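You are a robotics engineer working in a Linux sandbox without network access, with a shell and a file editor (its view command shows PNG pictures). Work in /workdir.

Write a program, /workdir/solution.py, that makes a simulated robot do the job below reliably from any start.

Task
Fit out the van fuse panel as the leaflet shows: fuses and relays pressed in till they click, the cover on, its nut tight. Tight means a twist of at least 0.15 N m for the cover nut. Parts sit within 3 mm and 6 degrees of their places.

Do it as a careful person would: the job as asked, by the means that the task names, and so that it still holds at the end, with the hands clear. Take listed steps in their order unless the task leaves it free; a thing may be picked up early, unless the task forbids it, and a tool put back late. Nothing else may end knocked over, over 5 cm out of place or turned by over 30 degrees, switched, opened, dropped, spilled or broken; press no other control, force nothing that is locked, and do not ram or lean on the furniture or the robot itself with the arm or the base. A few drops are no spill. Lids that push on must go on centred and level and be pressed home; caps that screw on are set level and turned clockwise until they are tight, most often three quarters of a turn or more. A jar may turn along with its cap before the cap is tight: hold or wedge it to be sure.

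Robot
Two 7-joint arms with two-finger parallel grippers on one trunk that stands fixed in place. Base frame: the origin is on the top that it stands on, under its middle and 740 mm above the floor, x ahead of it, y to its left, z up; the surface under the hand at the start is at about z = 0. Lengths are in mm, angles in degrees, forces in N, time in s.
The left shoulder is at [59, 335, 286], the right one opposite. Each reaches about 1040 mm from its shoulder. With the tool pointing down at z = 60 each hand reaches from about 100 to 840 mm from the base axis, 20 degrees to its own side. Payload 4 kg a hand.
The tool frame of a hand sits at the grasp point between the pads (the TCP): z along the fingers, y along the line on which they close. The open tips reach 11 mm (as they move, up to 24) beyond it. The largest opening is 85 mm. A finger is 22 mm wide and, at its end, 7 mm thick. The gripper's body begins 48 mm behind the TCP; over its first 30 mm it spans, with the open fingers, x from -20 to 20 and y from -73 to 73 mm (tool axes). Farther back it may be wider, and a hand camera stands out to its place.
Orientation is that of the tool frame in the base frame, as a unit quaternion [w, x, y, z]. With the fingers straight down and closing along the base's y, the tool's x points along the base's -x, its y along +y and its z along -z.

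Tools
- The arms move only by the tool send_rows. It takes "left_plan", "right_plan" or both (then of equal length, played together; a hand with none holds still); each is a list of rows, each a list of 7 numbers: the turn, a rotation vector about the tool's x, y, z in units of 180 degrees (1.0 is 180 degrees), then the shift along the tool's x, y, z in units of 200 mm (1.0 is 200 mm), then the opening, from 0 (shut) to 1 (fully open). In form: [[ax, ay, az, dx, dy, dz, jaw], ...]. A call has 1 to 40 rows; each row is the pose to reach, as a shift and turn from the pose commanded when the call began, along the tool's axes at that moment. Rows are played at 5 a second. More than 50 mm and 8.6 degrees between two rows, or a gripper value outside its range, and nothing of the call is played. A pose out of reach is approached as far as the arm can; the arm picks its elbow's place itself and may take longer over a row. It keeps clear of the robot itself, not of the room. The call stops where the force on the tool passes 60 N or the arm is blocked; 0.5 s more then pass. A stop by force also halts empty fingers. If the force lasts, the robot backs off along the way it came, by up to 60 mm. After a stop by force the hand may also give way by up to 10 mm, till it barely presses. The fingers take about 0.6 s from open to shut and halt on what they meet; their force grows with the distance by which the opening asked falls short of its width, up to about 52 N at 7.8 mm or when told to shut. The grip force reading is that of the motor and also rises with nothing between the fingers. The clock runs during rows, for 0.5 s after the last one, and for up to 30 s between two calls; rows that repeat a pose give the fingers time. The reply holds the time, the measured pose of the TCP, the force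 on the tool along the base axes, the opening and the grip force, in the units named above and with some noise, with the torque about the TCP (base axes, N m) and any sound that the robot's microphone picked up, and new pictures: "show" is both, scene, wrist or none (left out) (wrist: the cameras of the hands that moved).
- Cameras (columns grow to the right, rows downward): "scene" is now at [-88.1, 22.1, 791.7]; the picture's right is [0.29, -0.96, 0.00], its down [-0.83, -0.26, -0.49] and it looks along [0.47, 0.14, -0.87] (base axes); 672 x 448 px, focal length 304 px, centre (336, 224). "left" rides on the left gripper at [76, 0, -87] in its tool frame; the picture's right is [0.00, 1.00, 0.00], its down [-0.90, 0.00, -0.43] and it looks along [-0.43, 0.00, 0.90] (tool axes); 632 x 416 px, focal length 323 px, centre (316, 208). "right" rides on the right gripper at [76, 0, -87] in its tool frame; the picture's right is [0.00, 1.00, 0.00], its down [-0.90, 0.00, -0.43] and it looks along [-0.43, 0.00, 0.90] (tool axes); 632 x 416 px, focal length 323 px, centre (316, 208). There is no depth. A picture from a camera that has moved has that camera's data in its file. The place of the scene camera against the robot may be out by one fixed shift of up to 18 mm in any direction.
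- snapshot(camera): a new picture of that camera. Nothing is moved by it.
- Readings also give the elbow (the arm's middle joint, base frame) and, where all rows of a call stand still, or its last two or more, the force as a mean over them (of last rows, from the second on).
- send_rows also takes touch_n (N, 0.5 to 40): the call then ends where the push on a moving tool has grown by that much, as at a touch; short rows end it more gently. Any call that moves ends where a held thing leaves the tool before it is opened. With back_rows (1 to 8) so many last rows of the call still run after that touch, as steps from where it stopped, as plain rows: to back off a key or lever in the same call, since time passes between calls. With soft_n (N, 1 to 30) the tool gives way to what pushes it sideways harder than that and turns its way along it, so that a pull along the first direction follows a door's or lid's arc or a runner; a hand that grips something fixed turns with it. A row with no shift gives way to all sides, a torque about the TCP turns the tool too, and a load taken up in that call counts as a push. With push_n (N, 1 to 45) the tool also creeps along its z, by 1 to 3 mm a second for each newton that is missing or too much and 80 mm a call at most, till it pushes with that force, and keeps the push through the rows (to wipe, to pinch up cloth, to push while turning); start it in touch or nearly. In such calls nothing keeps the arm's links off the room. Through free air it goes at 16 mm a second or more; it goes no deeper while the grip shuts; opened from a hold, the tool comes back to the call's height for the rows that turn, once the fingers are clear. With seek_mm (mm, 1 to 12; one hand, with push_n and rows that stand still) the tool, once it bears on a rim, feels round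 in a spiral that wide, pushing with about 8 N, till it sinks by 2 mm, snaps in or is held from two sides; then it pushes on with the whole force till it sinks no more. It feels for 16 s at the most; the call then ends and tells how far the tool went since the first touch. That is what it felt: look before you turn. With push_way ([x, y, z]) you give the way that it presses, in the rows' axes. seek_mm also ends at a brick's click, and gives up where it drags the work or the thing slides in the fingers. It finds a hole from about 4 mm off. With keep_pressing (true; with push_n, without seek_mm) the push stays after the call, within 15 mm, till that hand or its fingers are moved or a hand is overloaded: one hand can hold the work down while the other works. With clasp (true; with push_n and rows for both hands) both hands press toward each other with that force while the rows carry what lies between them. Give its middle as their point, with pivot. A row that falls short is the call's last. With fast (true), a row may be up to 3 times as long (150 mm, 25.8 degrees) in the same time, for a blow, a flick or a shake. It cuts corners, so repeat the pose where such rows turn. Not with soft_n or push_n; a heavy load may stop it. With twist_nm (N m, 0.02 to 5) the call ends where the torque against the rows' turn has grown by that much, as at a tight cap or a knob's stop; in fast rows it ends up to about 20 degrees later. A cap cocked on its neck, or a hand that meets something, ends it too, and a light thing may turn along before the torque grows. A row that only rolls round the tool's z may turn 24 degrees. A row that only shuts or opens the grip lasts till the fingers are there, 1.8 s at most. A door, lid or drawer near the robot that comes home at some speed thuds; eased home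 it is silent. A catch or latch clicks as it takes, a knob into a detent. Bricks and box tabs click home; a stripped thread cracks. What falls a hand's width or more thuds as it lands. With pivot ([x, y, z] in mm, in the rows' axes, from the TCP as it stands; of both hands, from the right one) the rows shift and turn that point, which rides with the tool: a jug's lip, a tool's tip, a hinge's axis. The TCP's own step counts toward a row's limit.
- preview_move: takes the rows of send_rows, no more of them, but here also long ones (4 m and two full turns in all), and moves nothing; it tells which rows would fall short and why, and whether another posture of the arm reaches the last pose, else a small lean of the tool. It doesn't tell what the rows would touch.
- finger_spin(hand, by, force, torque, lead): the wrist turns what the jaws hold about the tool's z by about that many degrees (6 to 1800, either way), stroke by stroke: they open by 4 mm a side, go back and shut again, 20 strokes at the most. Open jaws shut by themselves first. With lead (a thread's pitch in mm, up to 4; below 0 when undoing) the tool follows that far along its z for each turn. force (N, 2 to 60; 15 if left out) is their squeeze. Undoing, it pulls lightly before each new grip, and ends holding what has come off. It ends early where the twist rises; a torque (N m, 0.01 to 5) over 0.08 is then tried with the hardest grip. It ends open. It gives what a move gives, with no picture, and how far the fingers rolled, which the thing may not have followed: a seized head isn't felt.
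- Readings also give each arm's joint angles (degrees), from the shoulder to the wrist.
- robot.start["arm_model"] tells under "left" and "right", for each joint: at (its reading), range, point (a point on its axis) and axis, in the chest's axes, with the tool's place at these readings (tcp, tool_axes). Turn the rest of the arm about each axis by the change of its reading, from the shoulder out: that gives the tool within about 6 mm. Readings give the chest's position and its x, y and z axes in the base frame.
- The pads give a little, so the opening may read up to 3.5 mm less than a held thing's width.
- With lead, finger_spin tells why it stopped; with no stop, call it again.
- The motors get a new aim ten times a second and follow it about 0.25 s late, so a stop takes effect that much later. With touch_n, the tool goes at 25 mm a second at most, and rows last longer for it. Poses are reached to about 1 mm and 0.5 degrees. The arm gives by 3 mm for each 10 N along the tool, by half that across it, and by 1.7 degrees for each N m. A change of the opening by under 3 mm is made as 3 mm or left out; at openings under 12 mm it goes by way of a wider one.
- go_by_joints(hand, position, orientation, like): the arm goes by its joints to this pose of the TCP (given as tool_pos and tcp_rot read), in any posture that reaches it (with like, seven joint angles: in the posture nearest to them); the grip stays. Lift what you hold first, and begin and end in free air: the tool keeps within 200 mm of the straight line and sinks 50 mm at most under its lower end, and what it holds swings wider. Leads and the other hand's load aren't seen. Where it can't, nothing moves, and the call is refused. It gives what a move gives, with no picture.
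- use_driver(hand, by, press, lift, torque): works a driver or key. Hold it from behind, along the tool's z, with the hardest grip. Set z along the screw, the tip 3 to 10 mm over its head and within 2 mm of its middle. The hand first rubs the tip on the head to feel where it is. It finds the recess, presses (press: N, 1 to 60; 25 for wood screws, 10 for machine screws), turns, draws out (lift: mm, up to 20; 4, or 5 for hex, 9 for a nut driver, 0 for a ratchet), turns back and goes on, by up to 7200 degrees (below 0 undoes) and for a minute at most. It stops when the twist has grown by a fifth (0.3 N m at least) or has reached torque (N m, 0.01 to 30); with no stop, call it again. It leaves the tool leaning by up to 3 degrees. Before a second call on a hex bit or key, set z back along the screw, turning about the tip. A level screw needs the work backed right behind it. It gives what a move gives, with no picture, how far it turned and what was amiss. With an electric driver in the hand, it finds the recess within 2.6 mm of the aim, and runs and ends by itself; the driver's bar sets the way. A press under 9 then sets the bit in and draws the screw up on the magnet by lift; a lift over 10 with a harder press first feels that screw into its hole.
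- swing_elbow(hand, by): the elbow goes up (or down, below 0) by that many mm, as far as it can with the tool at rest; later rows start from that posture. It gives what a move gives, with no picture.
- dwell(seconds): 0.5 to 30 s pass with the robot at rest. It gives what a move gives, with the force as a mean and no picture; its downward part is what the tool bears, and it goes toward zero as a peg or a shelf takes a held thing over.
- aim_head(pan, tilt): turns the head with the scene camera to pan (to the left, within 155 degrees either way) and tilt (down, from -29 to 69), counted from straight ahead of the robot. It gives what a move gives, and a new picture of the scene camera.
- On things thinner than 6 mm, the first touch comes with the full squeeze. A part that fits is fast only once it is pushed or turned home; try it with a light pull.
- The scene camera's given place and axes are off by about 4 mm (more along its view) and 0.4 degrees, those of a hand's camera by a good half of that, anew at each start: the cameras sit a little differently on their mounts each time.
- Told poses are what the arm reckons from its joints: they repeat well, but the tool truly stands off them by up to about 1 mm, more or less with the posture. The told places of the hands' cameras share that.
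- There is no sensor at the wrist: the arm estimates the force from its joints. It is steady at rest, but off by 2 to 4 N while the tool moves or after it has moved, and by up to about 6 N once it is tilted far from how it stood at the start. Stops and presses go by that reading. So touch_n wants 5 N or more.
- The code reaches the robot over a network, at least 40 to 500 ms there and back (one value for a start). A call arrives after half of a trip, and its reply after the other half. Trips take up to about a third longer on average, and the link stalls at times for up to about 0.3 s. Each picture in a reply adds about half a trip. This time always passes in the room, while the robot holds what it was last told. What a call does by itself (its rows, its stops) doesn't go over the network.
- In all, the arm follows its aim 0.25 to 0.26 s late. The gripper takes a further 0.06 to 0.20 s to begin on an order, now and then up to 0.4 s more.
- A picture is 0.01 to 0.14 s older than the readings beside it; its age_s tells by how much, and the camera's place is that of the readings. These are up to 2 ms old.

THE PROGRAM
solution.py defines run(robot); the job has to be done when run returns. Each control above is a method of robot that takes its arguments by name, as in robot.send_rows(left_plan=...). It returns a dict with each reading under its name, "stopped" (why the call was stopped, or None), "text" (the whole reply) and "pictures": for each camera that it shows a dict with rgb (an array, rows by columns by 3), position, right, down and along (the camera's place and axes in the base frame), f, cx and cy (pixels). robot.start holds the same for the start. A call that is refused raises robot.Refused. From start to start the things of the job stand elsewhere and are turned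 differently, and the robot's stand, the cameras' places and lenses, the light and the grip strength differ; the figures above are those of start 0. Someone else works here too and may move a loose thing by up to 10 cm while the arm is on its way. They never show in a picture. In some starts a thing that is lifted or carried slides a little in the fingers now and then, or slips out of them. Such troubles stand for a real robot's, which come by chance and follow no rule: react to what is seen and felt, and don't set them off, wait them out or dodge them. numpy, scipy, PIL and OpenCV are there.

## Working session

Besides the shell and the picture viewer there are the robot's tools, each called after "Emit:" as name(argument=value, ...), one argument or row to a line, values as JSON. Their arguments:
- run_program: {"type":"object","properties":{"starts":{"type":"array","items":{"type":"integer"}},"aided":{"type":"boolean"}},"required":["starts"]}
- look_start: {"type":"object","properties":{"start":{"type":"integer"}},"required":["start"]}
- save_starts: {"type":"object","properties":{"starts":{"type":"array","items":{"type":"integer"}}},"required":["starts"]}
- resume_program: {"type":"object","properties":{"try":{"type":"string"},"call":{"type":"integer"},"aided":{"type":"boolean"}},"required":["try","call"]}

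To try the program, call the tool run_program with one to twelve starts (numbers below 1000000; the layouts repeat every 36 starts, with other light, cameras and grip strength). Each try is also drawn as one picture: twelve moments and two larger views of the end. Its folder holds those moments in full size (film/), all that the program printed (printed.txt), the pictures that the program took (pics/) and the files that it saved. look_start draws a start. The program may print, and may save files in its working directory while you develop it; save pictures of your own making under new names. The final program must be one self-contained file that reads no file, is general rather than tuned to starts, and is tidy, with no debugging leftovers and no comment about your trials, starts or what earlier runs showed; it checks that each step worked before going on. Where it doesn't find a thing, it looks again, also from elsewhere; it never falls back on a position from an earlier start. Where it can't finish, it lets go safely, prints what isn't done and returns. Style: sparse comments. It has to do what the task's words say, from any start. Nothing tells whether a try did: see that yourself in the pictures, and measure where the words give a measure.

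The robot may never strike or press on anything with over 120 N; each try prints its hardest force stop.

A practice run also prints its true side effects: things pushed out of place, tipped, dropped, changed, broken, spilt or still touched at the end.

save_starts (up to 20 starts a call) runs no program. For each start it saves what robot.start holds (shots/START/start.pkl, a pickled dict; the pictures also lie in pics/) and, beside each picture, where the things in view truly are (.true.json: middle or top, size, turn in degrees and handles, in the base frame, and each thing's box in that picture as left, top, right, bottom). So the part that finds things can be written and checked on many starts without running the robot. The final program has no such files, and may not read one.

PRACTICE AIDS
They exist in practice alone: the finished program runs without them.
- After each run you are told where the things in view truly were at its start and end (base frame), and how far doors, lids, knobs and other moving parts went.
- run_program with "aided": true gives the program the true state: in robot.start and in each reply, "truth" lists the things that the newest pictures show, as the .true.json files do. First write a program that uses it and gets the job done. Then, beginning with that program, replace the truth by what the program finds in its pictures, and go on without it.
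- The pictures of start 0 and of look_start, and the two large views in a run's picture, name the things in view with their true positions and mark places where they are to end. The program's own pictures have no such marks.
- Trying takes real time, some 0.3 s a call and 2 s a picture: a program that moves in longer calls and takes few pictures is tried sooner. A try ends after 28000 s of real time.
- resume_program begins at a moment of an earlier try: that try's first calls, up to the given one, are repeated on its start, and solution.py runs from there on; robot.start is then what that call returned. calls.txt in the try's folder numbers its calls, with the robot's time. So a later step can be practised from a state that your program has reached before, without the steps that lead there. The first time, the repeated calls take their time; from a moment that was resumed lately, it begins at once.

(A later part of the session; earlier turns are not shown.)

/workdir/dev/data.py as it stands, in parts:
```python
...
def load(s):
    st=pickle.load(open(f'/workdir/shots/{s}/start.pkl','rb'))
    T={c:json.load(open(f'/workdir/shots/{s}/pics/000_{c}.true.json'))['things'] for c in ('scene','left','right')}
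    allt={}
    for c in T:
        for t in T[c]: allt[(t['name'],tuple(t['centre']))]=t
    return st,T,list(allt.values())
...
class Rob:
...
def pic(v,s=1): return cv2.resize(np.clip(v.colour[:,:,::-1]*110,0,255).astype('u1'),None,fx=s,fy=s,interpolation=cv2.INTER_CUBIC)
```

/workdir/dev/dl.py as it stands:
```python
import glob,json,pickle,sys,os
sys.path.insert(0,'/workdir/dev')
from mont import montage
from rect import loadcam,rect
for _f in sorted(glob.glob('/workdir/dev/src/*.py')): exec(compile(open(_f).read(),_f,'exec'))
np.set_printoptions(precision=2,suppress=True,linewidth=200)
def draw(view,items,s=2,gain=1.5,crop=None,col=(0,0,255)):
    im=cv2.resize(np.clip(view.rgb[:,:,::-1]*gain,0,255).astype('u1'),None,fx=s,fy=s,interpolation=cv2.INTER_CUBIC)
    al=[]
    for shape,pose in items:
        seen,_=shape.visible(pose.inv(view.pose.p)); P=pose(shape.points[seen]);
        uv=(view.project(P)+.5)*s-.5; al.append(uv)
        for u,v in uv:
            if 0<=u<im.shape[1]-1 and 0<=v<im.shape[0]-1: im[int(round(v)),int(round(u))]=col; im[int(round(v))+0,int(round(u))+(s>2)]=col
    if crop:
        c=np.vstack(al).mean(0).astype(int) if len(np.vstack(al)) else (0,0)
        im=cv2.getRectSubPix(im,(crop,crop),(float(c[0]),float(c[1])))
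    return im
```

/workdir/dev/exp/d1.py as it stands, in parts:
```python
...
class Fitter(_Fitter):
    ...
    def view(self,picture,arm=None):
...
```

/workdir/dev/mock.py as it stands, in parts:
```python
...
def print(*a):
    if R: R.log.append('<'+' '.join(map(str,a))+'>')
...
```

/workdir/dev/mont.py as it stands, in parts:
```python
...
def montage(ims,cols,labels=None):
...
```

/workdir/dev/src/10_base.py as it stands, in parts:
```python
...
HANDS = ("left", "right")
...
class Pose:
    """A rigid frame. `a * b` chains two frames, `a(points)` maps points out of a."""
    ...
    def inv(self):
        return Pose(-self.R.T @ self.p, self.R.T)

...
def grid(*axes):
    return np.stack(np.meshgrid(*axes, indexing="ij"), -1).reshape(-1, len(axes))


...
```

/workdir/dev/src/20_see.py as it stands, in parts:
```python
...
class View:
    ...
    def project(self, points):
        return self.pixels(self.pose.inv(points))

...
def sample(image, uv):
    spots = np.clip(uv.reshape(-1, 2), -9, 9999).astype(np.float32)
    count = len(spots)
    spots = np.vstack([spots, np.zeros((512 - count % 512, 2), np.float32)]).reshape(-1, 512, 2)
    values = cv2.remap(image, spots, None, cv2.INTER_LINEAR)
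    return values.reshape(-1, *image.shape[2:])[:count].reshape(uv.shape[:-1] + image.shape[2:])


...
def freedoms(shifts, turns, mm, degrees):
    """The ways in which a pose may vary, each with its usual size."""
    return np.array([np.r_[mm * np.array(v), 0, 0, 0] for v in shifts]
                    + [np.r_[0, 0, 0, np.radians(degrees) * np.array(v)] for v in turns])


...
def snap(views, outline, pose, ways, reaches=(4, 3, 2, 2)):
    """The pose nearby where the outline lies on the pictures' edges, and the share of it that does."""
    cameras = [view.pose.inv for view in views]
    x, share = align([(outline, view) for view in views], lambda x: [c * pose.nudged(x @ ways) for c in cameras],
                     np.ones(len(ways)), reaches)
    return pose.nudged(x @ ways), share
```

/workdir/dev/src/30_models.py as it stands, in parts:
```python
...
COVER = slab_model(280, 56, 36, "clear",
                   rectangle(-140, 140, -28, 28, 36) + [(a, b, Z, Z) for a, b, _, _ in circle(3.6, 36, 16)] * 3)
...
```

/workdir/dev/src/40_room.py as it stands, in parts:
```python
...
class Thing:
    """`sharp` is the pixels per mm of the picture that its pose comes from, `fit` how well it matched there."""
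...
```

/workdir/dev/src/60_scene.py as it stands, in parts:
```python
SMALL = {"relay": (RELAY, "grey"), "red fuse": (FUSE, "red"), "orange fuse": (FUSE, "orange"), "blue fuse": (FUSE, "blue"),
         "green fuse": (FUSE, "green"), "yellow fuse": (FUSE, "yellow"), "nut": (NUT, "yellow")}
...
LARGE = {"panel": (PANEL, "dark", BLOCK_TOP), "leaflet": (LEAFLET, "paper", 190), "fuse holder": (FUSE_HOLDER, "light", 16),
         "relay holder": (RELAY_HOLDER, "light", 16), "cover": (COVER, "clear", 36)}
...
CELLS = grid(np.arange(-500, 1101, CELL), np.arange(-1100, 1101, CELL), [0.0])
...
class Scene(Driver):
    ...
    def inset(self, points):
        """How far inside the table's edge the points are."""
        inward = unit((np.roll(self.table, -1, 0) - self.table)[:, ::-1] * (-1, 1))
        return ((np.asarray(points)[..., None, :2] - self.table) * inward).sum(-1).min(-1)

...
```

```bash
cd /workdir; sed 's/| stopped in row \([0-9]*\) (.* hand): the force on the tool changed.*/TOUCH \1/; s/the \(left\|right\) tool went since the first touch/went/; s/moved \[0. 0. 0.\] \[0. 0. 0.\]//' runs/019_start3/printed.txt | grep -v "insert \|park \|hand_over" | cut -c1-200 | head -230
```

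```text
[5 4s] look_at [187.11 -44.54  34.  ]
[7 12s] look_at [187.11 -44.54  34.  ]
[9 19s] look_at [187.11 -44.54  34.  ]
[11 23s] look_at [187.11 -44.54  34.  ]
[14 33s] look_at [187.11 -44.54  34.  ]
[16 40s] look_at [187.11 -44.54  34.  ]
[18 44s] survey cpu 13.099631048 panel [194.83 -50.1   -0.08] -90.32965594254038
[18 44s]    fix [  2.73 -10.41   5.54] [-0.05 -0.09  0.11]
[18 44s]    fix [-0.88 -0.22  6.14] [-0.13 -0.1   0.57]
[18 44s]    fix [-1.36 -2.2   0.09] [ 0.15 -0.1   0.17]
[18 44s]        panel [194.83 -50.1   -0.08] up [-0. -0.  1.] sharp 0.39 fit 0.85 no truth
[18 44s]        leaflet [584.54 -97.86   0.  ] up [0. 0. 1.] sharp 0.44 fit 0.83 d [ 3.54 -5.86  0.  ] yaw 2.2
[18 44s]        fuse holder [161.5  322.16   0.  ] up [0. 0. 1.] sharp 0.61 fit 0.64 d [ 1.5  22.16  0.  ] yaw -0.4
[18 44s]        relay holder [ 158.27 -334.2     0.  ] up [0. 0. 1.] sharp 0.70 fit 0.61 d [ -1.73 -24.2    0.  ] yaw -0.4
[18 44s]        cover [ 106.87 -491.36    0.  ] up [0. 0. 1.] sharp 0.16 fit 0.53 d [-229.13 -277.36    0.  ] yaw 34.1
[18 44s]        relay [ 224.26 -320.96   14.  ] up [1. 0. 0.] sharp 0.72 fit 0.57 d [-2.1 -1.2  0. ] yaw 84.4
[18 44s]        red fuse [329.98  20.62   4.45] up [1. 0. 0.] sharp 0.93 fit 0.80 d [ 0.9  -0.83  0.  ] yaw 0.0
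[18 44s]        yellow fuse [ 62.83 -60.4    4.45] up [1. 0. 0.] sharp 1.15 fit 0.37 d [0.17 0.93 0.  ] yaw -0.6
[18 44s]        blue fuse [397.31  27.79   4.45] up [1. 0. 0.] sharp 0.72 fit 0.62 d [ 0.9  -0.78  0.  ] yaw -2.6
[18 44s]        green fuse [300.11 184.02   4.45] up [1. 0. 0.] sharp 0.77 fit 0.59 d [ 0.81 -0.76  0.  ] yaw -3.9
[18 44s]        orange fuse [413.66 172.27   4.45] up [1. 0. 0.] sharp 0.57 fit 0.82 d [ 2.17 -1.24  0.  ] yaw 2.1
[18 44s]        nut [226.94 181.31   7.  ] up [0. 0. 1.] sharp 0.42 fit 0.51 d [-0.06 -0.69  0.  ] yaw 84.3
[18 44s] === FIT yellow fuse -72
[22 66s] grasp yellow fuse left cost 51 tilt 30 open 48 sharp 1.15 fit 0.37 up [1. 0. 0.] [ 62.83 -60.4    4.45] d [0.17 0.93 0.  ] yaw -0.6
[26 75s]    width 33.7
[28 81s] gauge left  w 33.7 | vs truth d [ -3.58  -9.22 145.84] yaw -82.1
[31 85s] taker look d [ -3.76  -9.03 145.52] yaw -81.1
[38 95s] after d [ -2.59  -8.18 145.33] yaw -80.9
[38 95s]    width 28.7
[44 107s] gauge right  w 28.7 | vs truth d [-0.3   0.57  1.02] yaw 0.5
[44 107s] panel_in [-0.37 -0.36 -0.  ] -0.05
[46 111s]    . send_rows right {'touch_n': 7} p [194.9  22.   75.6] F [1.3 1.  1.6] w 28.7 TOUCH 9
[47 114s]    . send_rows right {'push_n': 40} p [195.3  22.7  65.6] F [-0.7 -6.3 39.1] w 28.7 | heard: snap
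[50 120s]    done
[50 120s] === FIT green fuse -48
[52 123s] grasp green fuse right cost 31 tilt 0 open 48 sharp 1.61 fit 0.82 up [1. 0. 0.] [298.99 185.53   4.45] d [-0.31  0.76  0.  ] yaw 0.1
[56 132s]    width 33.7
[58 136s] gauge right  w 33.7 | vs truth d [ -1.55  -0.25 145.45] yaw 0.0
[60 140s] taker look d [ -1.45  -0.15 145.45] yaw 0.0
[67 150s] after d [ -0.19  -1.01 145.27] yaw 0.1
[67 150s]    width 28.7
[71 160s] gauge left  w 28.7 | vs truth d [-0.7  -0.53  0.62] yaw -0.2
[71 160s] panel_in [0.09 0.27 0.  ] 0.05
[73 166s]    . send_rows left {'touch_n': 7} p [195.4  -2.4  71.5] F [ 0.4  0.1 -0.4] w 28.7 TOUCH 11
[74 168s]    . send_rows left {'push_n': 40} p [195.   -3.7  60.6] F [-3.6  7.8 35.5] w 28.7 | heard: snap
[77 174s]    done
[77 174s] === FIT yellow fuse -24
[77 174s] look_at [-60.  40.   0.]
[82 183s] look_at [120.   0.   0.]
[84 189s] look_at [ 340. -260.    0.]
[86 193s] look_at [240. 140.   0.]
[88 197s] look_at [-40. -40.   0.]
[92 208s] look_at [  80. -400.    0.]
[102 236s] look_at [60.  0.  0.]
[104 241s] look_at [ 100. -540.    0.]
[106 245s] look_at [  80. -280.    0.]
[108 248s] look_at [ 60. 420.   0.]
[115 265s] grasp yellow fuse left cost 75 tilt 45 open 43 sharp 1.61 fit 0.77 up [1. 0. 0.] [ 83.76 426.28   4.45] d [ 0.63 -0.64  0.  ] yaw 0.3
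[119 274s]    width 28.7
go_by_joints was refused: it found no way there; nothing moved; trying again
go_by_joints was refused: it found no way there; nothing moved; trying again
go_by_joints was refused: it found no way there; nothing moved; trying again
[122 287s] PUT_DOWN left
[133 315s] grasp yellow fuse left cost 30 tilt 0 open 43 sharp 1.65 fit 0.76 up [1. 0. 0.] [339.86 -80.16   4.45] d [ 0.04 -0.66  0.  ] yaw -0.1
[137 325s]    width 28.7
[139 328s] gauge left  w 28.7 | vs truth d [ -0.09   1.38 145.79] yaw -0.1
[142 333s] taker look d [ -0.29   1.38 145.59] yaw -0.1
[149 343s] after d [  0.1    1.21 145.71] yaw -0.0
[149 343s]    width 8.8
[156 353s] gauge right  w 8.8 | vs truth d [ 0.4  -0.15  0.57] yaw -0.5
[156 353s] panel_in [-0.02  0.32  0.  ] -0.0
[158 358s]    . send_rows right {'touch_n': 7} p [195.7 -25.5  73.6] F [ 1.   1.3 -3.2] w 8.8 TOUCH 10
[159 360s]    . send_rows right {'push_n': 40} p [195.6 -25.7  66.6] F [ 1.1 -5.6 40.4] w 8.8 | heard: snap
[162 367s]    done
[162 367s] === FIT orange fuse 24
[164 369s] grasp orange fuse left cost 30 tilt 0 open 48 sharp 1.66 fit 0.83 up [1. 0. 0.] [412.13 172.7    4.45] d [ 0.64 -0.81  0.  ] yaw 0.2
[168 379s]    width 33.7
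[170 382s] gauge left  w 33.7 | vs truth d [  0.07   0.66 145.82] yaw 0.1
[174 388s] taker look d [  0.07   0.66 145.62] yaw 0.1
[181 398s] after d [ -0.01   0.64 145.57] yaw 0.0
[181 398s]    width 28.7
[185 405s] gauge right  w 28.7 | vs truth d [ 0.16 -0.06  0.92] yaw -0.2
[185 405s] panel_in [-0.56  0.09 -0.  ] -0.02
[187 410s]    . send_rows right {'touch_n': 7} p [195.  -73.8  71.7] F [0.9 0.5 1. ] w 28.7 TOUCH 11
[188 413s]    . send_rows right {'push_n': 40} p [194.8 -73.3  63.8] F [ 0.6 -5.8 36.9] w 28.7 | heard: snap
[191 419s]    done
[191 419s] === FIT red fuse 48
[194 425s] grasp red fuse right cost 31 tilt 0 open 48 sharp 1.61 fit 0.81 up [1. 0. 0.] [328.58  21.69   4.45] d [-0.5   0.25  0.  ] yaw -0.2
[198 434s]    width 33.7
[200 438s] gauge right  w 33.7 | vs truth d [ -1.21  -1.16 145.22] yaw -0.2
[202 440s] taker look d [ -1.11  -0.06 145.12] yaw -0.2
[209 450s] after d [ -1.12  -1.25 145.09] yaw -0.3
[209 450s]    width 28.7
[214 461s] gauge left  w 28.7 | vs truth d [-0.47 -0.4  -0.28] yaw -0.4
[214 461s] panel_in [ 0.3  -0.89 -0.  ] 0.04
[216 467s]    . send_rows left {'touch_n': 7} p [194.1 -98.6  71.4] F [0.  0.5 0. ] w 28.7 TOUCH 11
[217 469s]    . send_rows left {'push_n': 40} p [ 194.2 -100.4   59.5] F [-1.7  7.4 36.6] w 28.7 | heard: snap
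[220 475s]    done
[220 475s] === FIT blue fuse 72
[222 478s] grasp blue fuse left cost 31 tilt 0 open 48 sharp 1.65 fit 0.85 up [1. 0. 0.] [395.53  27.8    4.45] d [-0.88 -0.77  0.  ] yaw -0.6
[226 487s]    width 33.7
[228 490s] gauge left  w 33.7 | vs truth d [ -1.59  -0.46 145.79] yaw -0.0
[230 493s] taker look d [ -1.19  -0.21 145.56] yaw 0.1
[237 502s] after d [ -0.6    0.24 145.61] yaw -0.0
[237 502s]    width 28.7
[241 512s] gauge right  w 28.7 | vs truth d [-0.36  0.76  0.02] yaw -0.4
[241 512s] panel_in [-0.44  0.49  0.  ] -0.02
[243 517s]    . send_rows right {'touch_n': 7} p [ 194.6 -121.9   71.5] F [0.9 0.7 1.5] w 28.7 TOUCH 10
[244 520s]    . send_rows right {'push_n': 40} p [ 194.9 -121.1   64.3] F [ 0.6 -3.6 39.3] w 28.7 | heard: snap
[247 526s]    done
[247 526s] === FIT relay -112
[252 541s] grasp relay left cost 35 tilt 0 open 50 sharp 1.65 fit 0.79 up [1. 0. 0.] [ 225.97 -320.5    14.  ] d [-0.39 -0.73  0.  ] yaw -0.5
[256 550s]    width 35.5
[258 555s] gauge left  w 35.5 | vs truth d [ -1.42  -0.62 135.72] yaw 0.2
[261 562s] taker look d [ -1.42  -0.72 135.62] yaw 0.2
[268 572s] after d [ -0.45   0.23 135.73] yaw 0.3
[268 572s]    width 28.1
[274 584s] gauge right  w 28.1 | vs truth d [0.34 0.13 0.34] yaw -0.3
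[274 584s] panel_in [-0.57 -0.78 -0.  ] -0.03
[276 589s]    . send_rows right {'touch_n': 7} p [195.   62.4  76.3] F [0.7 1.8 1.4] w 28.1 TOUCH 9
[277 606s]    . send_rows right {'seek_mm': 4.0, 'push_n': 44} p [195.2  62.8  72.2] F [-13.5  -6.1   8.3] w 28.1 | went: [-0.1, 0.5, -3.9]
[278 609s]    . send_rows right {'push_n': 44} p [196.3  63.9  70.5] F [-12.1 -13.7  44.2] w 28.4 | 
[279 611s]    . send_rows right {'push_n': 44} p [196.4  63.8  70.4] F [-12.1 -13.7  44. ] w 28.4 | 
the relay didn't go home; trying again
[282 617s] gauge right  w 28.4 | vs truth d [ 0.96  1.06 -0.06] yaw -0.5
[282 617s] panel_in [-0.01 -0.52 -0.  ] 0.02
[284 622s]    . send_rows right {'touch_n': 7} p [194.7  63.2  75.8] F [1.7 2.8 1.7] w 28.4 TOUCH 9
[285 625s]    . send_rows right {'push_n': 44} p [194.5  63.   68. ] F [-3.6 -8.  43.3] w 28.1 | heard: snap
[288 631s]    done
[288 631s] === FIT relay 112
[290 634s] grasp relay right cost 62 tilt 0 open 42 sharp 0.16 fit 0.81 up [1. 0. 0.] [168.25 188.72  14.  ] d [-26.75 125.72 -29.5 ] yaw -90.0
the relay wasn't where the fingers went; trying again
[297 652s] grasp relay right cost 63 tilt 0 open 50 sharp 0.16 fit 0.81 up [1. 0. 0.] [168.25 188.72  14.  ] d [-26.75 125.72 -29.5 ] yaw -90.0
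the relay wasn't where the fingers went; trying again
[304 669s] grasp relay right cost 63 tilt 0 open 42 sharp 0.16 fit 0.81 up [1. 0. 0.] [168.25 188.72  14.  ] d [-26.75 125.72 -29.5 ] yaw -90.0
the relay wasn't where the fingers went; trying again
[311 688s] grasp relay right cost 65 tilt 0 open 50 sharp 0.16 fit 0.81 up [1. 0. 0.] [168.25 188.72  14.  ] d [-26.75 125.72 -29.5 ] yaw -90.0
the relay wasn't where the fingers went; trying again
[318 706s] grasp relay right cost 64 tilt 0 open 42 sharp 0.16 fit 0.81 up [1. 0. 0.] [168.25 188.72  14.  ] d [-26.75 125.72 -29.5 ] yaw -90.0
the relay wasn't where the fingers went; trying again
[325 725s] grasp relay right cost 63 tilt 0 open 50 sharp 0.16 fit 0.81 up [1. 0. 0.] [168.25 188.72  14.  ] d [-26.75 125.72 -29.5 ] yaw -90.0
the relay wasn't where the fingers went; trying again
[332 741s] grasp relay right cost 64 tilt 0 open 50 sharp 0.16 fit 0.81 up [1. 0. 0.] [168.25 188.72  14.  ] d [-26.75 125.72 -29.5 ] yaw -90.0
the relay wasn't where the fingers went; trying again
[340 758s] grasp relay right cost 63 tilt 0 open 50 sharp 0.16 fit 0.81 up [1. 0. 0.] [168.25 188.72  14.  ] d [-26.75 125.72 -29.5 ] yaw -90.0
the relay wasn't where the fingers went; trying again
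[347 776s] grasp relay right cost 63 tilt 0 open 42 sharp 0.16 fit 0.81 up [1. 0. 0.] [168.25 188.72  14.  ] d [-26.75 125.72 -29.5 ] yaw -90.0
the relay wasn't where the fingers went; trying again
[354 799s] grasp relay right cost 64 tilt 0 open 42 sharp 0.16 fit 0.81 up [1. 0. 0.] [168.25 188.72  14.  ] d [-26.75 125.72 -29.5 ] yaw -90.0
the relay wasn't where the fingers went; trying again
[361 818s] grasp relay right cost 64 tilt 0 open 50 sharp 0.16 fit 0.81 up [1. 0. 0.] [168.25 188.72  14.  ] d [-26.75 125.72 -29.5 ] yaw -90.0
the relay wasn't where the fingers went; trying again
[370 840s] grasp relay right cost 63 tilt 0 open 50 sharp 0.16 fit 0.81 up [1. 0. 0.] [168.25 188.72  14.  ] d [-26.75 125.72 -29.5 ] yaw -90.0
the relay wasn't where the fingers went; trying again
[377 859s] grasp relay right cost 63 tilt 0 open 42 sharp 0.16 fit 0.81 up [1. 0. 0.] [168.25 188.72  14.  ] d [-26.75 125.72 -29.5 ] yaw -90.0
the relay wasn't where the fingers went; trying again
[384 877s] grasp relay right cost 63 tilt 0 open 50 sharp 0.16 fit 0.81 up [1. 0. 0.] [168.25 188.72  14.  ] d [-26.75 125.72 -29.5 ] yaw -90.0
the relay wasn't where the fingers went; trying again
[391 893s] grasp relay right cost 65 tilt 0 open 50 sharp 0.16 fit 0.81 up [1. 0. 0.] [168.25 188.72  14.  ] d [-26.75 125.72 -29.5 ] yaw -90.0
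the relay wasn't where the fingers went; trying again
[398 911s] grasp relay right cost 65 tilt 0 open 42 sharp 0.16 fit 0.81 up [1. 0. 0.] [168.25 188.72  14.  ] d [-26.75 125.72 -29.5 ] yaw -90.0
the relay wasn't where the fingers went; trying again
[405 929s] grasp relay right cost 65 tilt 0 open 50 sharp 0.16 fit 0.81 up [1. 0. 0.] [168.25 188.72  14.  ] d [-26.75 125.72 -29.5 ] yaw -90.0
the relay wasn't where the fingers went; trying again
[412 948s] grasp relay right cost 63 tilt 0 open 42 sharp 0.16 fit 0.81 up [1. 0. 0.] [168.25 188.72  14.  ] d [-26.75 125.72 -29.5 ] yaw -90.0
the relay wasn't where the fingers went; trying again
[419 963s] grasp relay right cost 87 tilt 0 open 42 sharp 0.16 fit 0.81 up [1. 0. 0.] [168.25 188.72  14.  ] d [-26.75 125.72 -29.5 ] yaw -90.0
the relay wasn't where the fingers went; trying again
[429 997s] grasp relay right cost 88 tilt 30 open 50 sharp 1.57 fit 0.62 up [1. 0. 0.] [ 140.03 -399.06   14.  ] d [0.48 0.17 0.  ] yaw 0.1
[433 1007s]    width 36.0
[436 1018s] gauge right  w 36.0 | vs truth d [ 0.71  2.91 -0.87] yaw -0.0
[438 1020s] taker look d [ 1.14  2.82 -0.78] yaw -0.1
[445 1030s] after d [-0.16  2.99  0.09] yaw 0.1
[445 1030s]    width 28.1
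[449 1036s] gauge left  w 28.1 | vs truth d [-0.3  -0.17  0.94] yaw 0.8
[449 1036s] panel_in [ 0.28 -0.29 -0.  ] 0.01
[451 1041s]    . send_rows left {'touch_n': 7} p [ 194.2 -162.2   76. ] F [-0.2  1.  -0.6] w 28.1 TOUCH 9
[452 1058s]    . send_rows left {'seek_mm': 4.0, 'push_n': 44} p [ 193.1 -161.8   72.3] F [1.7 2.5 8.2] w 28.1 | went: [-0.9, 0.2, -3.7]
[453 1060s]    . send_rows left {'push_n': 44} p [ 193.2 -162.1   67.9] F [ 1.8 12.9 43.5] w 28.1 | heard: snap
[456 1067s]    done
[456 1067s] === FIT cover 0
[460 1073s] grasp cover left cost 2 tilt 0 open 70 sharp 0.55 fit 0.87 up [0. 0. 1.] [ 340.91 -241.88    0.  ] d [  8.91 -26.88   0.  ] yaw 0.1
[464 1082s]    width 56.4
[466 1085s] gauge left  w 56.4 | vs truth d [ -0.26 -28.1   -0.5 ] yaw -0.2
[466 1085s] panel_in [0. 0. 0.] 0.0
[468 1090s]    . send_rows left {'touch_n': 7} p [194.9 -50.   83.4] F [-0.9  1.6  0.9] w 56.4 TOUCH 6
[469 1102s]    . send_rows left {'seek_mm': 4.0, 'push_n': 7} p [200.7 -57.5  82. ] F [-2.1  1.1  3.9] w 56.4 | went: [6.0, -7.4, -1.3]
the cover didn't go home; trying again
[473 1116s] gauge left  w 56.4 | vs truth d [-0.31 28.45  1.4 ] yaw 0.5
[473 1116s] panel_in [0. 0. 0.] 0.0
[475 1121s]    . send_rows left {'touch_n': 7} p [195.  -50.   82.2] F [-0.7  1.1 -0.9] w 56.4 TOUCH 7
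[476 1138s]    . send_rows left {'seek_mm': 5.5, 'push_n': 7} p [191.1 -47.1  79.2] F [-1.4 -1.7  6. ] w 56.4 | went: [-3.8, 3.5, -2.2]
the cover didn't go home; trying again
[482 1147s] gauge left  w 56.4 | vs truth d [-0.15 29.21  0.3 ] yaw 0.7
[482 1147s] panel_in [0. 0. 0.] 0.0
[484 1152s]    . send_rows left {'touch_n': 7} p [195.  -51.1  78.7] F [ 0.1  1.  -1.5] w 56.4 TOUCH 9
[485 1169s]    . send_rows left {'seek_mm': 7.0, 'push_n': 7} p [193.8 -49.4  75.7] F [ 5.2 -1.4  5.2] w 56.4 | went: [-1.4, 1.2, -2.9]
[486 1172s]    . send_rows left {'push_n': 7} p [193.2 -48.6  75.6] F [4.  0.2 5.9] w 56.8 | 
[487 1176s]    . send_rows left {'push_n': 7} p [193.3 -48.1  75.6] F [3.1 0.  5. ] w 56.8 | 
the cover didn't go home; trying again
[488 1179s] PUT_DOWN left
[497 1193s] grasp cover left cost 2 tilt 0 open 70 sharp 0.76 fit 0.84 up [0. 0. 1.] [332.42 -69.3    0.  ] d [ 0.42 -0.3   0.  ] yaw -0.3
[501 1202s]    width 56.4
[504 1206s] gauge left  w 56.4 | vs truth d [-0.69 -0.05  0.4 ] yaw -0.5
[504 1206s] panel_in [0. 0. 0.] 0.0
[509 1218s]    done
[509 1218s] === FIT nut 0
[512 1224s] grasp nut right cost 1 tilt 0 open 38 sharp 1.62 fit 0.73 up [0. 0. 1.] [226.33 183.17   7.  ] d [-0.67  1.17  0.  ] yaw -71.5
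[516 1234s]    width 24.8
[521 1247s] gauge right  w 24.8 | vs truth d [0.07 0.62 0.  ] yaw -60.6
[521 1247s] panel_in [-0.52  0.25  0.  ] -0.09
[526 1258s]    done
[526 1258s] tighten
[528 1259s] panel_in [-0.42  0.5   0.  ] -0.02
[531 1313s]    . finger_spin right {} p [194.9 -50.   94.9] F [ 1.9  0.8 -0.1] w 37.6 | fingers rolled: 720.0 | strokes: 5
[532 1371s]    . finger_spin right {} p [194.8 -49.8  93.4] F [ 1.1  1.3 -0.5] w 37.2 | fingers rolled: 720.0 | strokes: 5
[533 1438s]    . finger_spin right {} p [194.8 -49.5  91.7] F [2.  0.9 0.1] w 37.2 | fingers rolled: 684.0 | strokes: 6 | stopped: the twist at the wrist rose to the torque asked for
The panel is fitted out.
```

```bash
cd /workdir/dev; export OMP_NUM_THREADS=1 OPENBLAS_NUM_THREADS=1; ls -la ../runs/019_start3/ | head; cat >> data.py <<'EOF'
MODELS={**{k:v[0] for k,v in SMALL.items()},**{k:v[0] for k,v in LARGE.items()}}
class Replay:
    def __init__(self,run,cls=None):
        d=glob.glob(f'/workdir/runs/{run}*')[0]; self.s=int(d.split('start')[-1]); self.rec=pickle.load(open(d+'/records.pkl','rb'))
        r=Rob(); r.start=load(self.s%36)[0]; self.D=(cls or Fitter)(r)
    def at(self,i,fixes=None):
        r=self.rec[i]; D=self.D; D.things=[]
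        for t in r['things']:
            x=Thing(t['name'],MODELS[t['name']],Pose(*t['pose']),t['sharp'],t['fit']); x.fitted=t['fitted']; D.things.append(x)
        for l,f in zip([D.head]+[a.lens for a in D.arms],fixes or r['fixes']): l.fix=Pose(*f)
        for a,s in zip(D.arms,r['arms']):
            a.q,a.pose,a.width=s['q'],Pose(*s['pose']),s['width']; a.aim=a.pose; a.held=None if s['held'] is None else D.things[s['held']]; a.grip=s['grip'] and Pose(*s['grip'])
        if r['table'] is not None and D.table is None:
            D.table=r['table']; D.cells=CELLS[D.inset(CELLS)>0]; D.seen=np.zeros(len(D.cells))
        D.slot=r['slot']; pic=dict(r['pic']); pic['rgb']=cv2.imdecode(pic['rgb'],1)
        v=D.view(pic,r['arm'] and D.arms[HANDS.index(r['arm'])]); v.truth=r['truth']; v.n=r['n']; v.raw=Pose(pic['position'],v.told.R); return v
EOF
cat > c11.py <<'EOF'
from data import *
R=Replay('019')
ims=[];lab=[]
for i,r in enumerate(R.rec):
    held=[a for a in r['arms'] if a['held'] is not None]
    if held and r['arm'] and r['stack'][1] in('hand_over','insert','move'):
        v=R.at(i); a=[a for a in R.D.arms if a.held][0]; t=a.held
        if t.model is COVER or (r['stack'][1]=='move' and v.arm is a): continue
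        if i<40: print(i,(v.told.inv*v.raw).p)
        ims.append(draw(v,[(t.model.outline,t.pose)],s=2,gain=1.4,crop=270)); lab.append(f"{i} {r['stack'][1]}")
cv2.imwrite('/workdir/view/a.png',montage(ims,7,lab))
EOF
python3 c11.py
```

```text
total 33376
drwxr-xr-x  4 agent agent     4096 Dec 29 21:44 .
drwxr-xr-x 19 agent agent     4096 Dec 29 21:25 ..
-rw-r--r--  1 agent agent    12149 Jan  1  1970 calls.txt
drwxr-xr-x  2 agent agent     4096 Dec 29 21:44 film
-rw-r--r--  1 agent agent  1504577 Jan  1  1970 film.png
drwxr-xr-x  2 agent agent    12288 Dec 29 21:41 pics
-rw-r--r--  1 agent agent    19402 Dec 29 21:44 printed.txt
-rw-r--r--  1 agent agent 32516661 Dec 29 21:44 records.pkl
-rw-r--r--  1 agent agent    88964 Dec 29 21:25 solution.py
13 [-0.54 -1.53 -0.38]
14 [-0.19  0.59 -0.86]
15 [-0.28 -1.12 -0.35]
17 [ 0.5   0.53 -0.1 ]
19 [ 0.49  0.68 -0.17]
20 [-0.4  -0.73 -1.1 ]
21 [ 0.61  0.38 -0.16]
23 [-1.05  0.55  0.92]
37 [-0.87  0.64  0.2 ]
38 [ 0.55  0.77 -0.07]
39 [-0.77  0.84  0.15]
```

View /workdir/view/a.png

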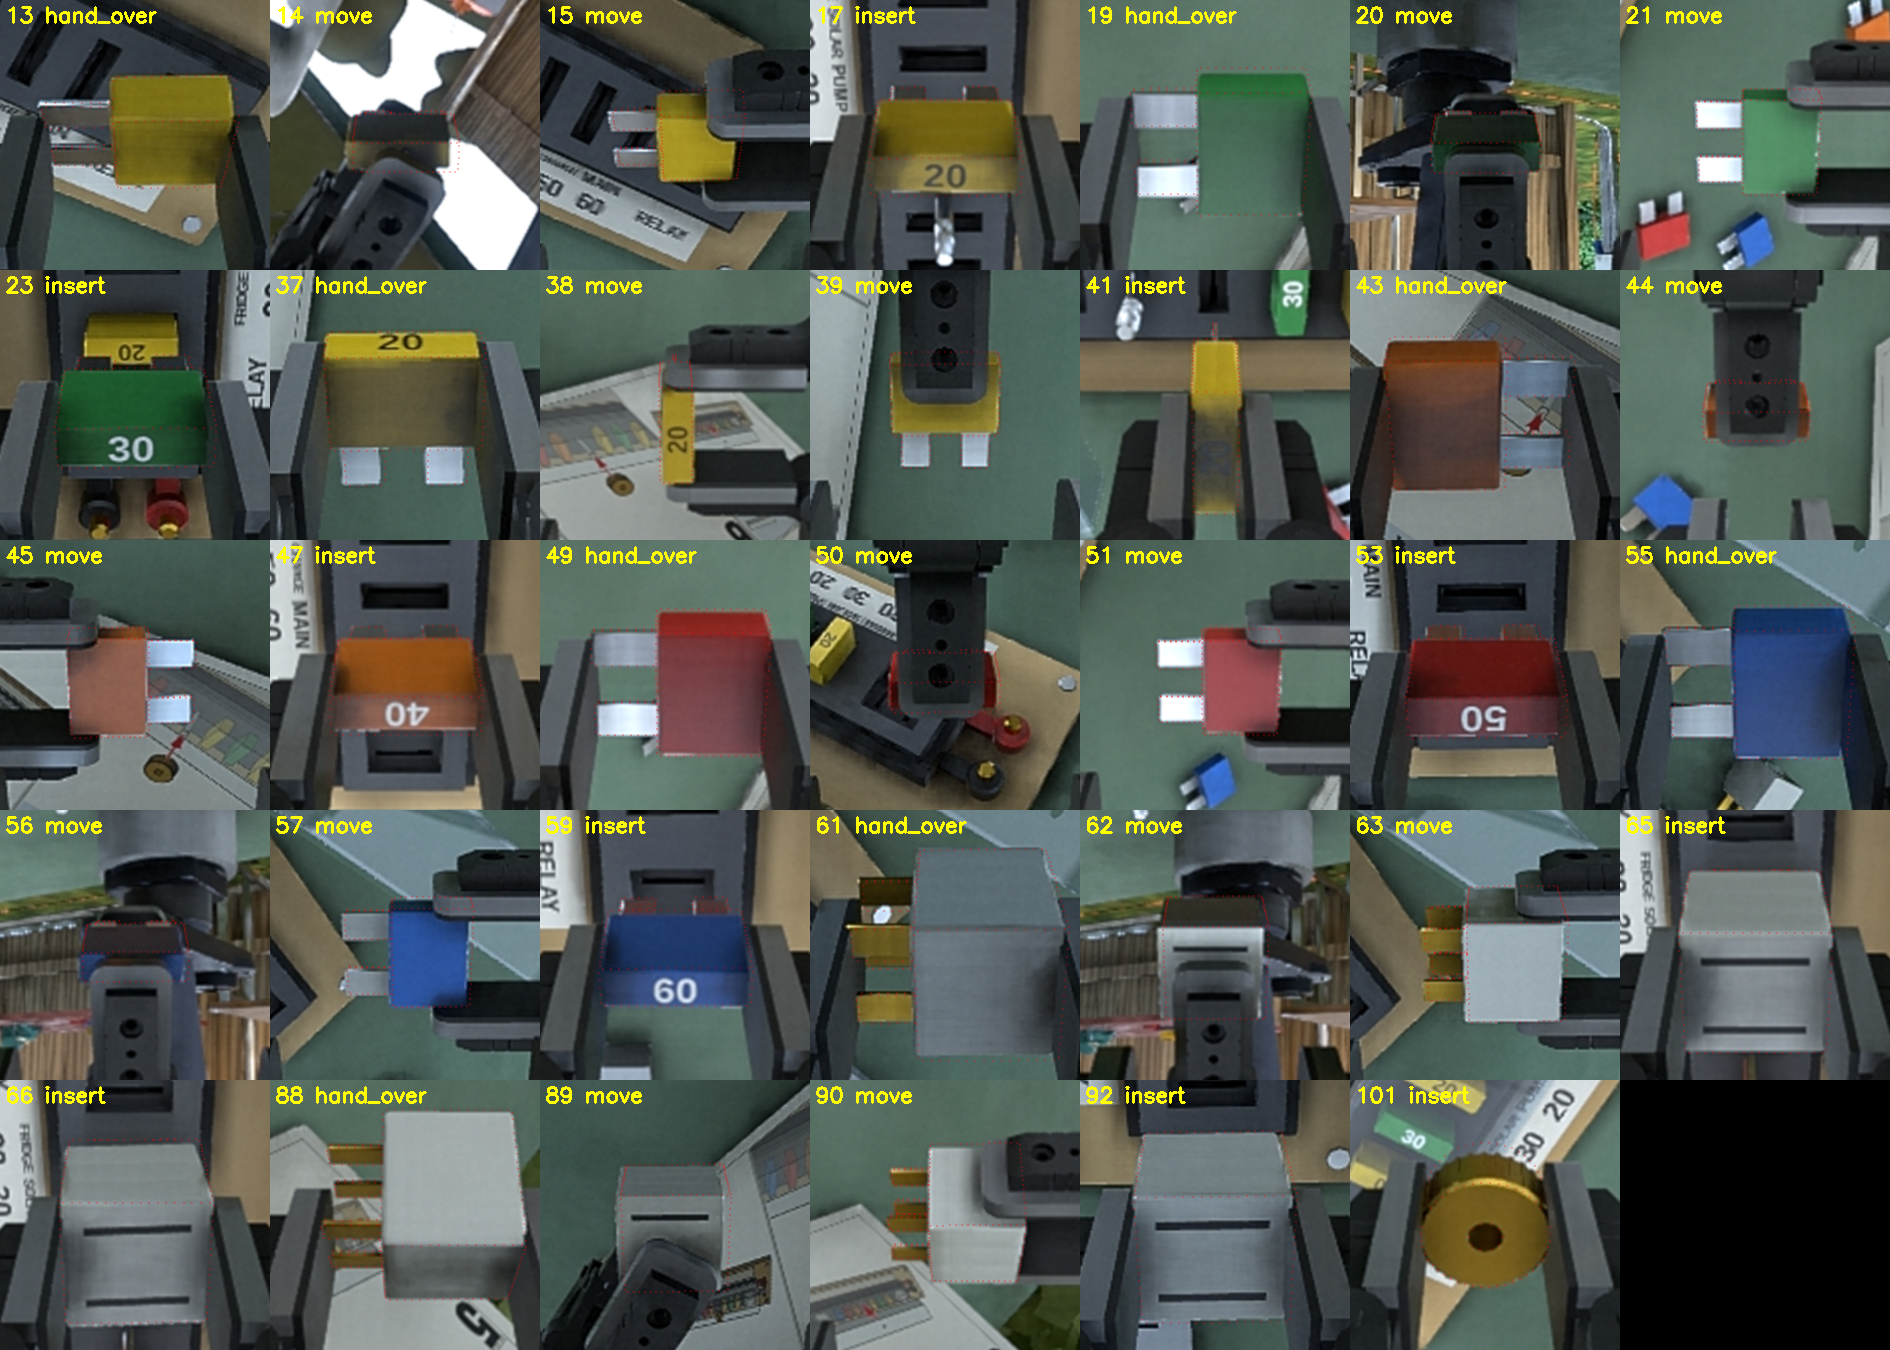

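```bash
cd /workdir/dev; export OMP_NUM_THREADS=1 OPENBLAS_NUM_THREADS=1; cat > c12.py <<'EOF'
from data import *
R=Replay('019')
ims=[]
for i in (65,92):
    v=R.at(i); a=v.arm; t=a.held
    pose,sh=snap([v],t.model.outline,t.pose,freedoms(np.eye(3),np.eye(3),0.5,0.5)); 
    g=grid(np.arange(-18,18,.05),np.arange(-18,18,.05),[12.5]); im=sample(v.rgb,v.project(pose(g))).reshape(720,720,3)[:,:,::-1]
    im=np.clip(im*1.5,0,255).astype('u1')
    for k in range(0,720,40): im[k,::4]=(0,255,255); im[::4,k]=(0,255,255)
    ims.append(im); print(sh,t.pose.inv(pose.p))
cv2.imwrite('/workdir/view/a.png',montage(ims,2,['x down, y right; 2mm grid from -18']*2))
EOF
python3 c12.py
```

```text
1.0 [ 0.16 -0.22 -0.34]
0.6809016285623822 [ 0.25 -0.48 -0.1 ]
```

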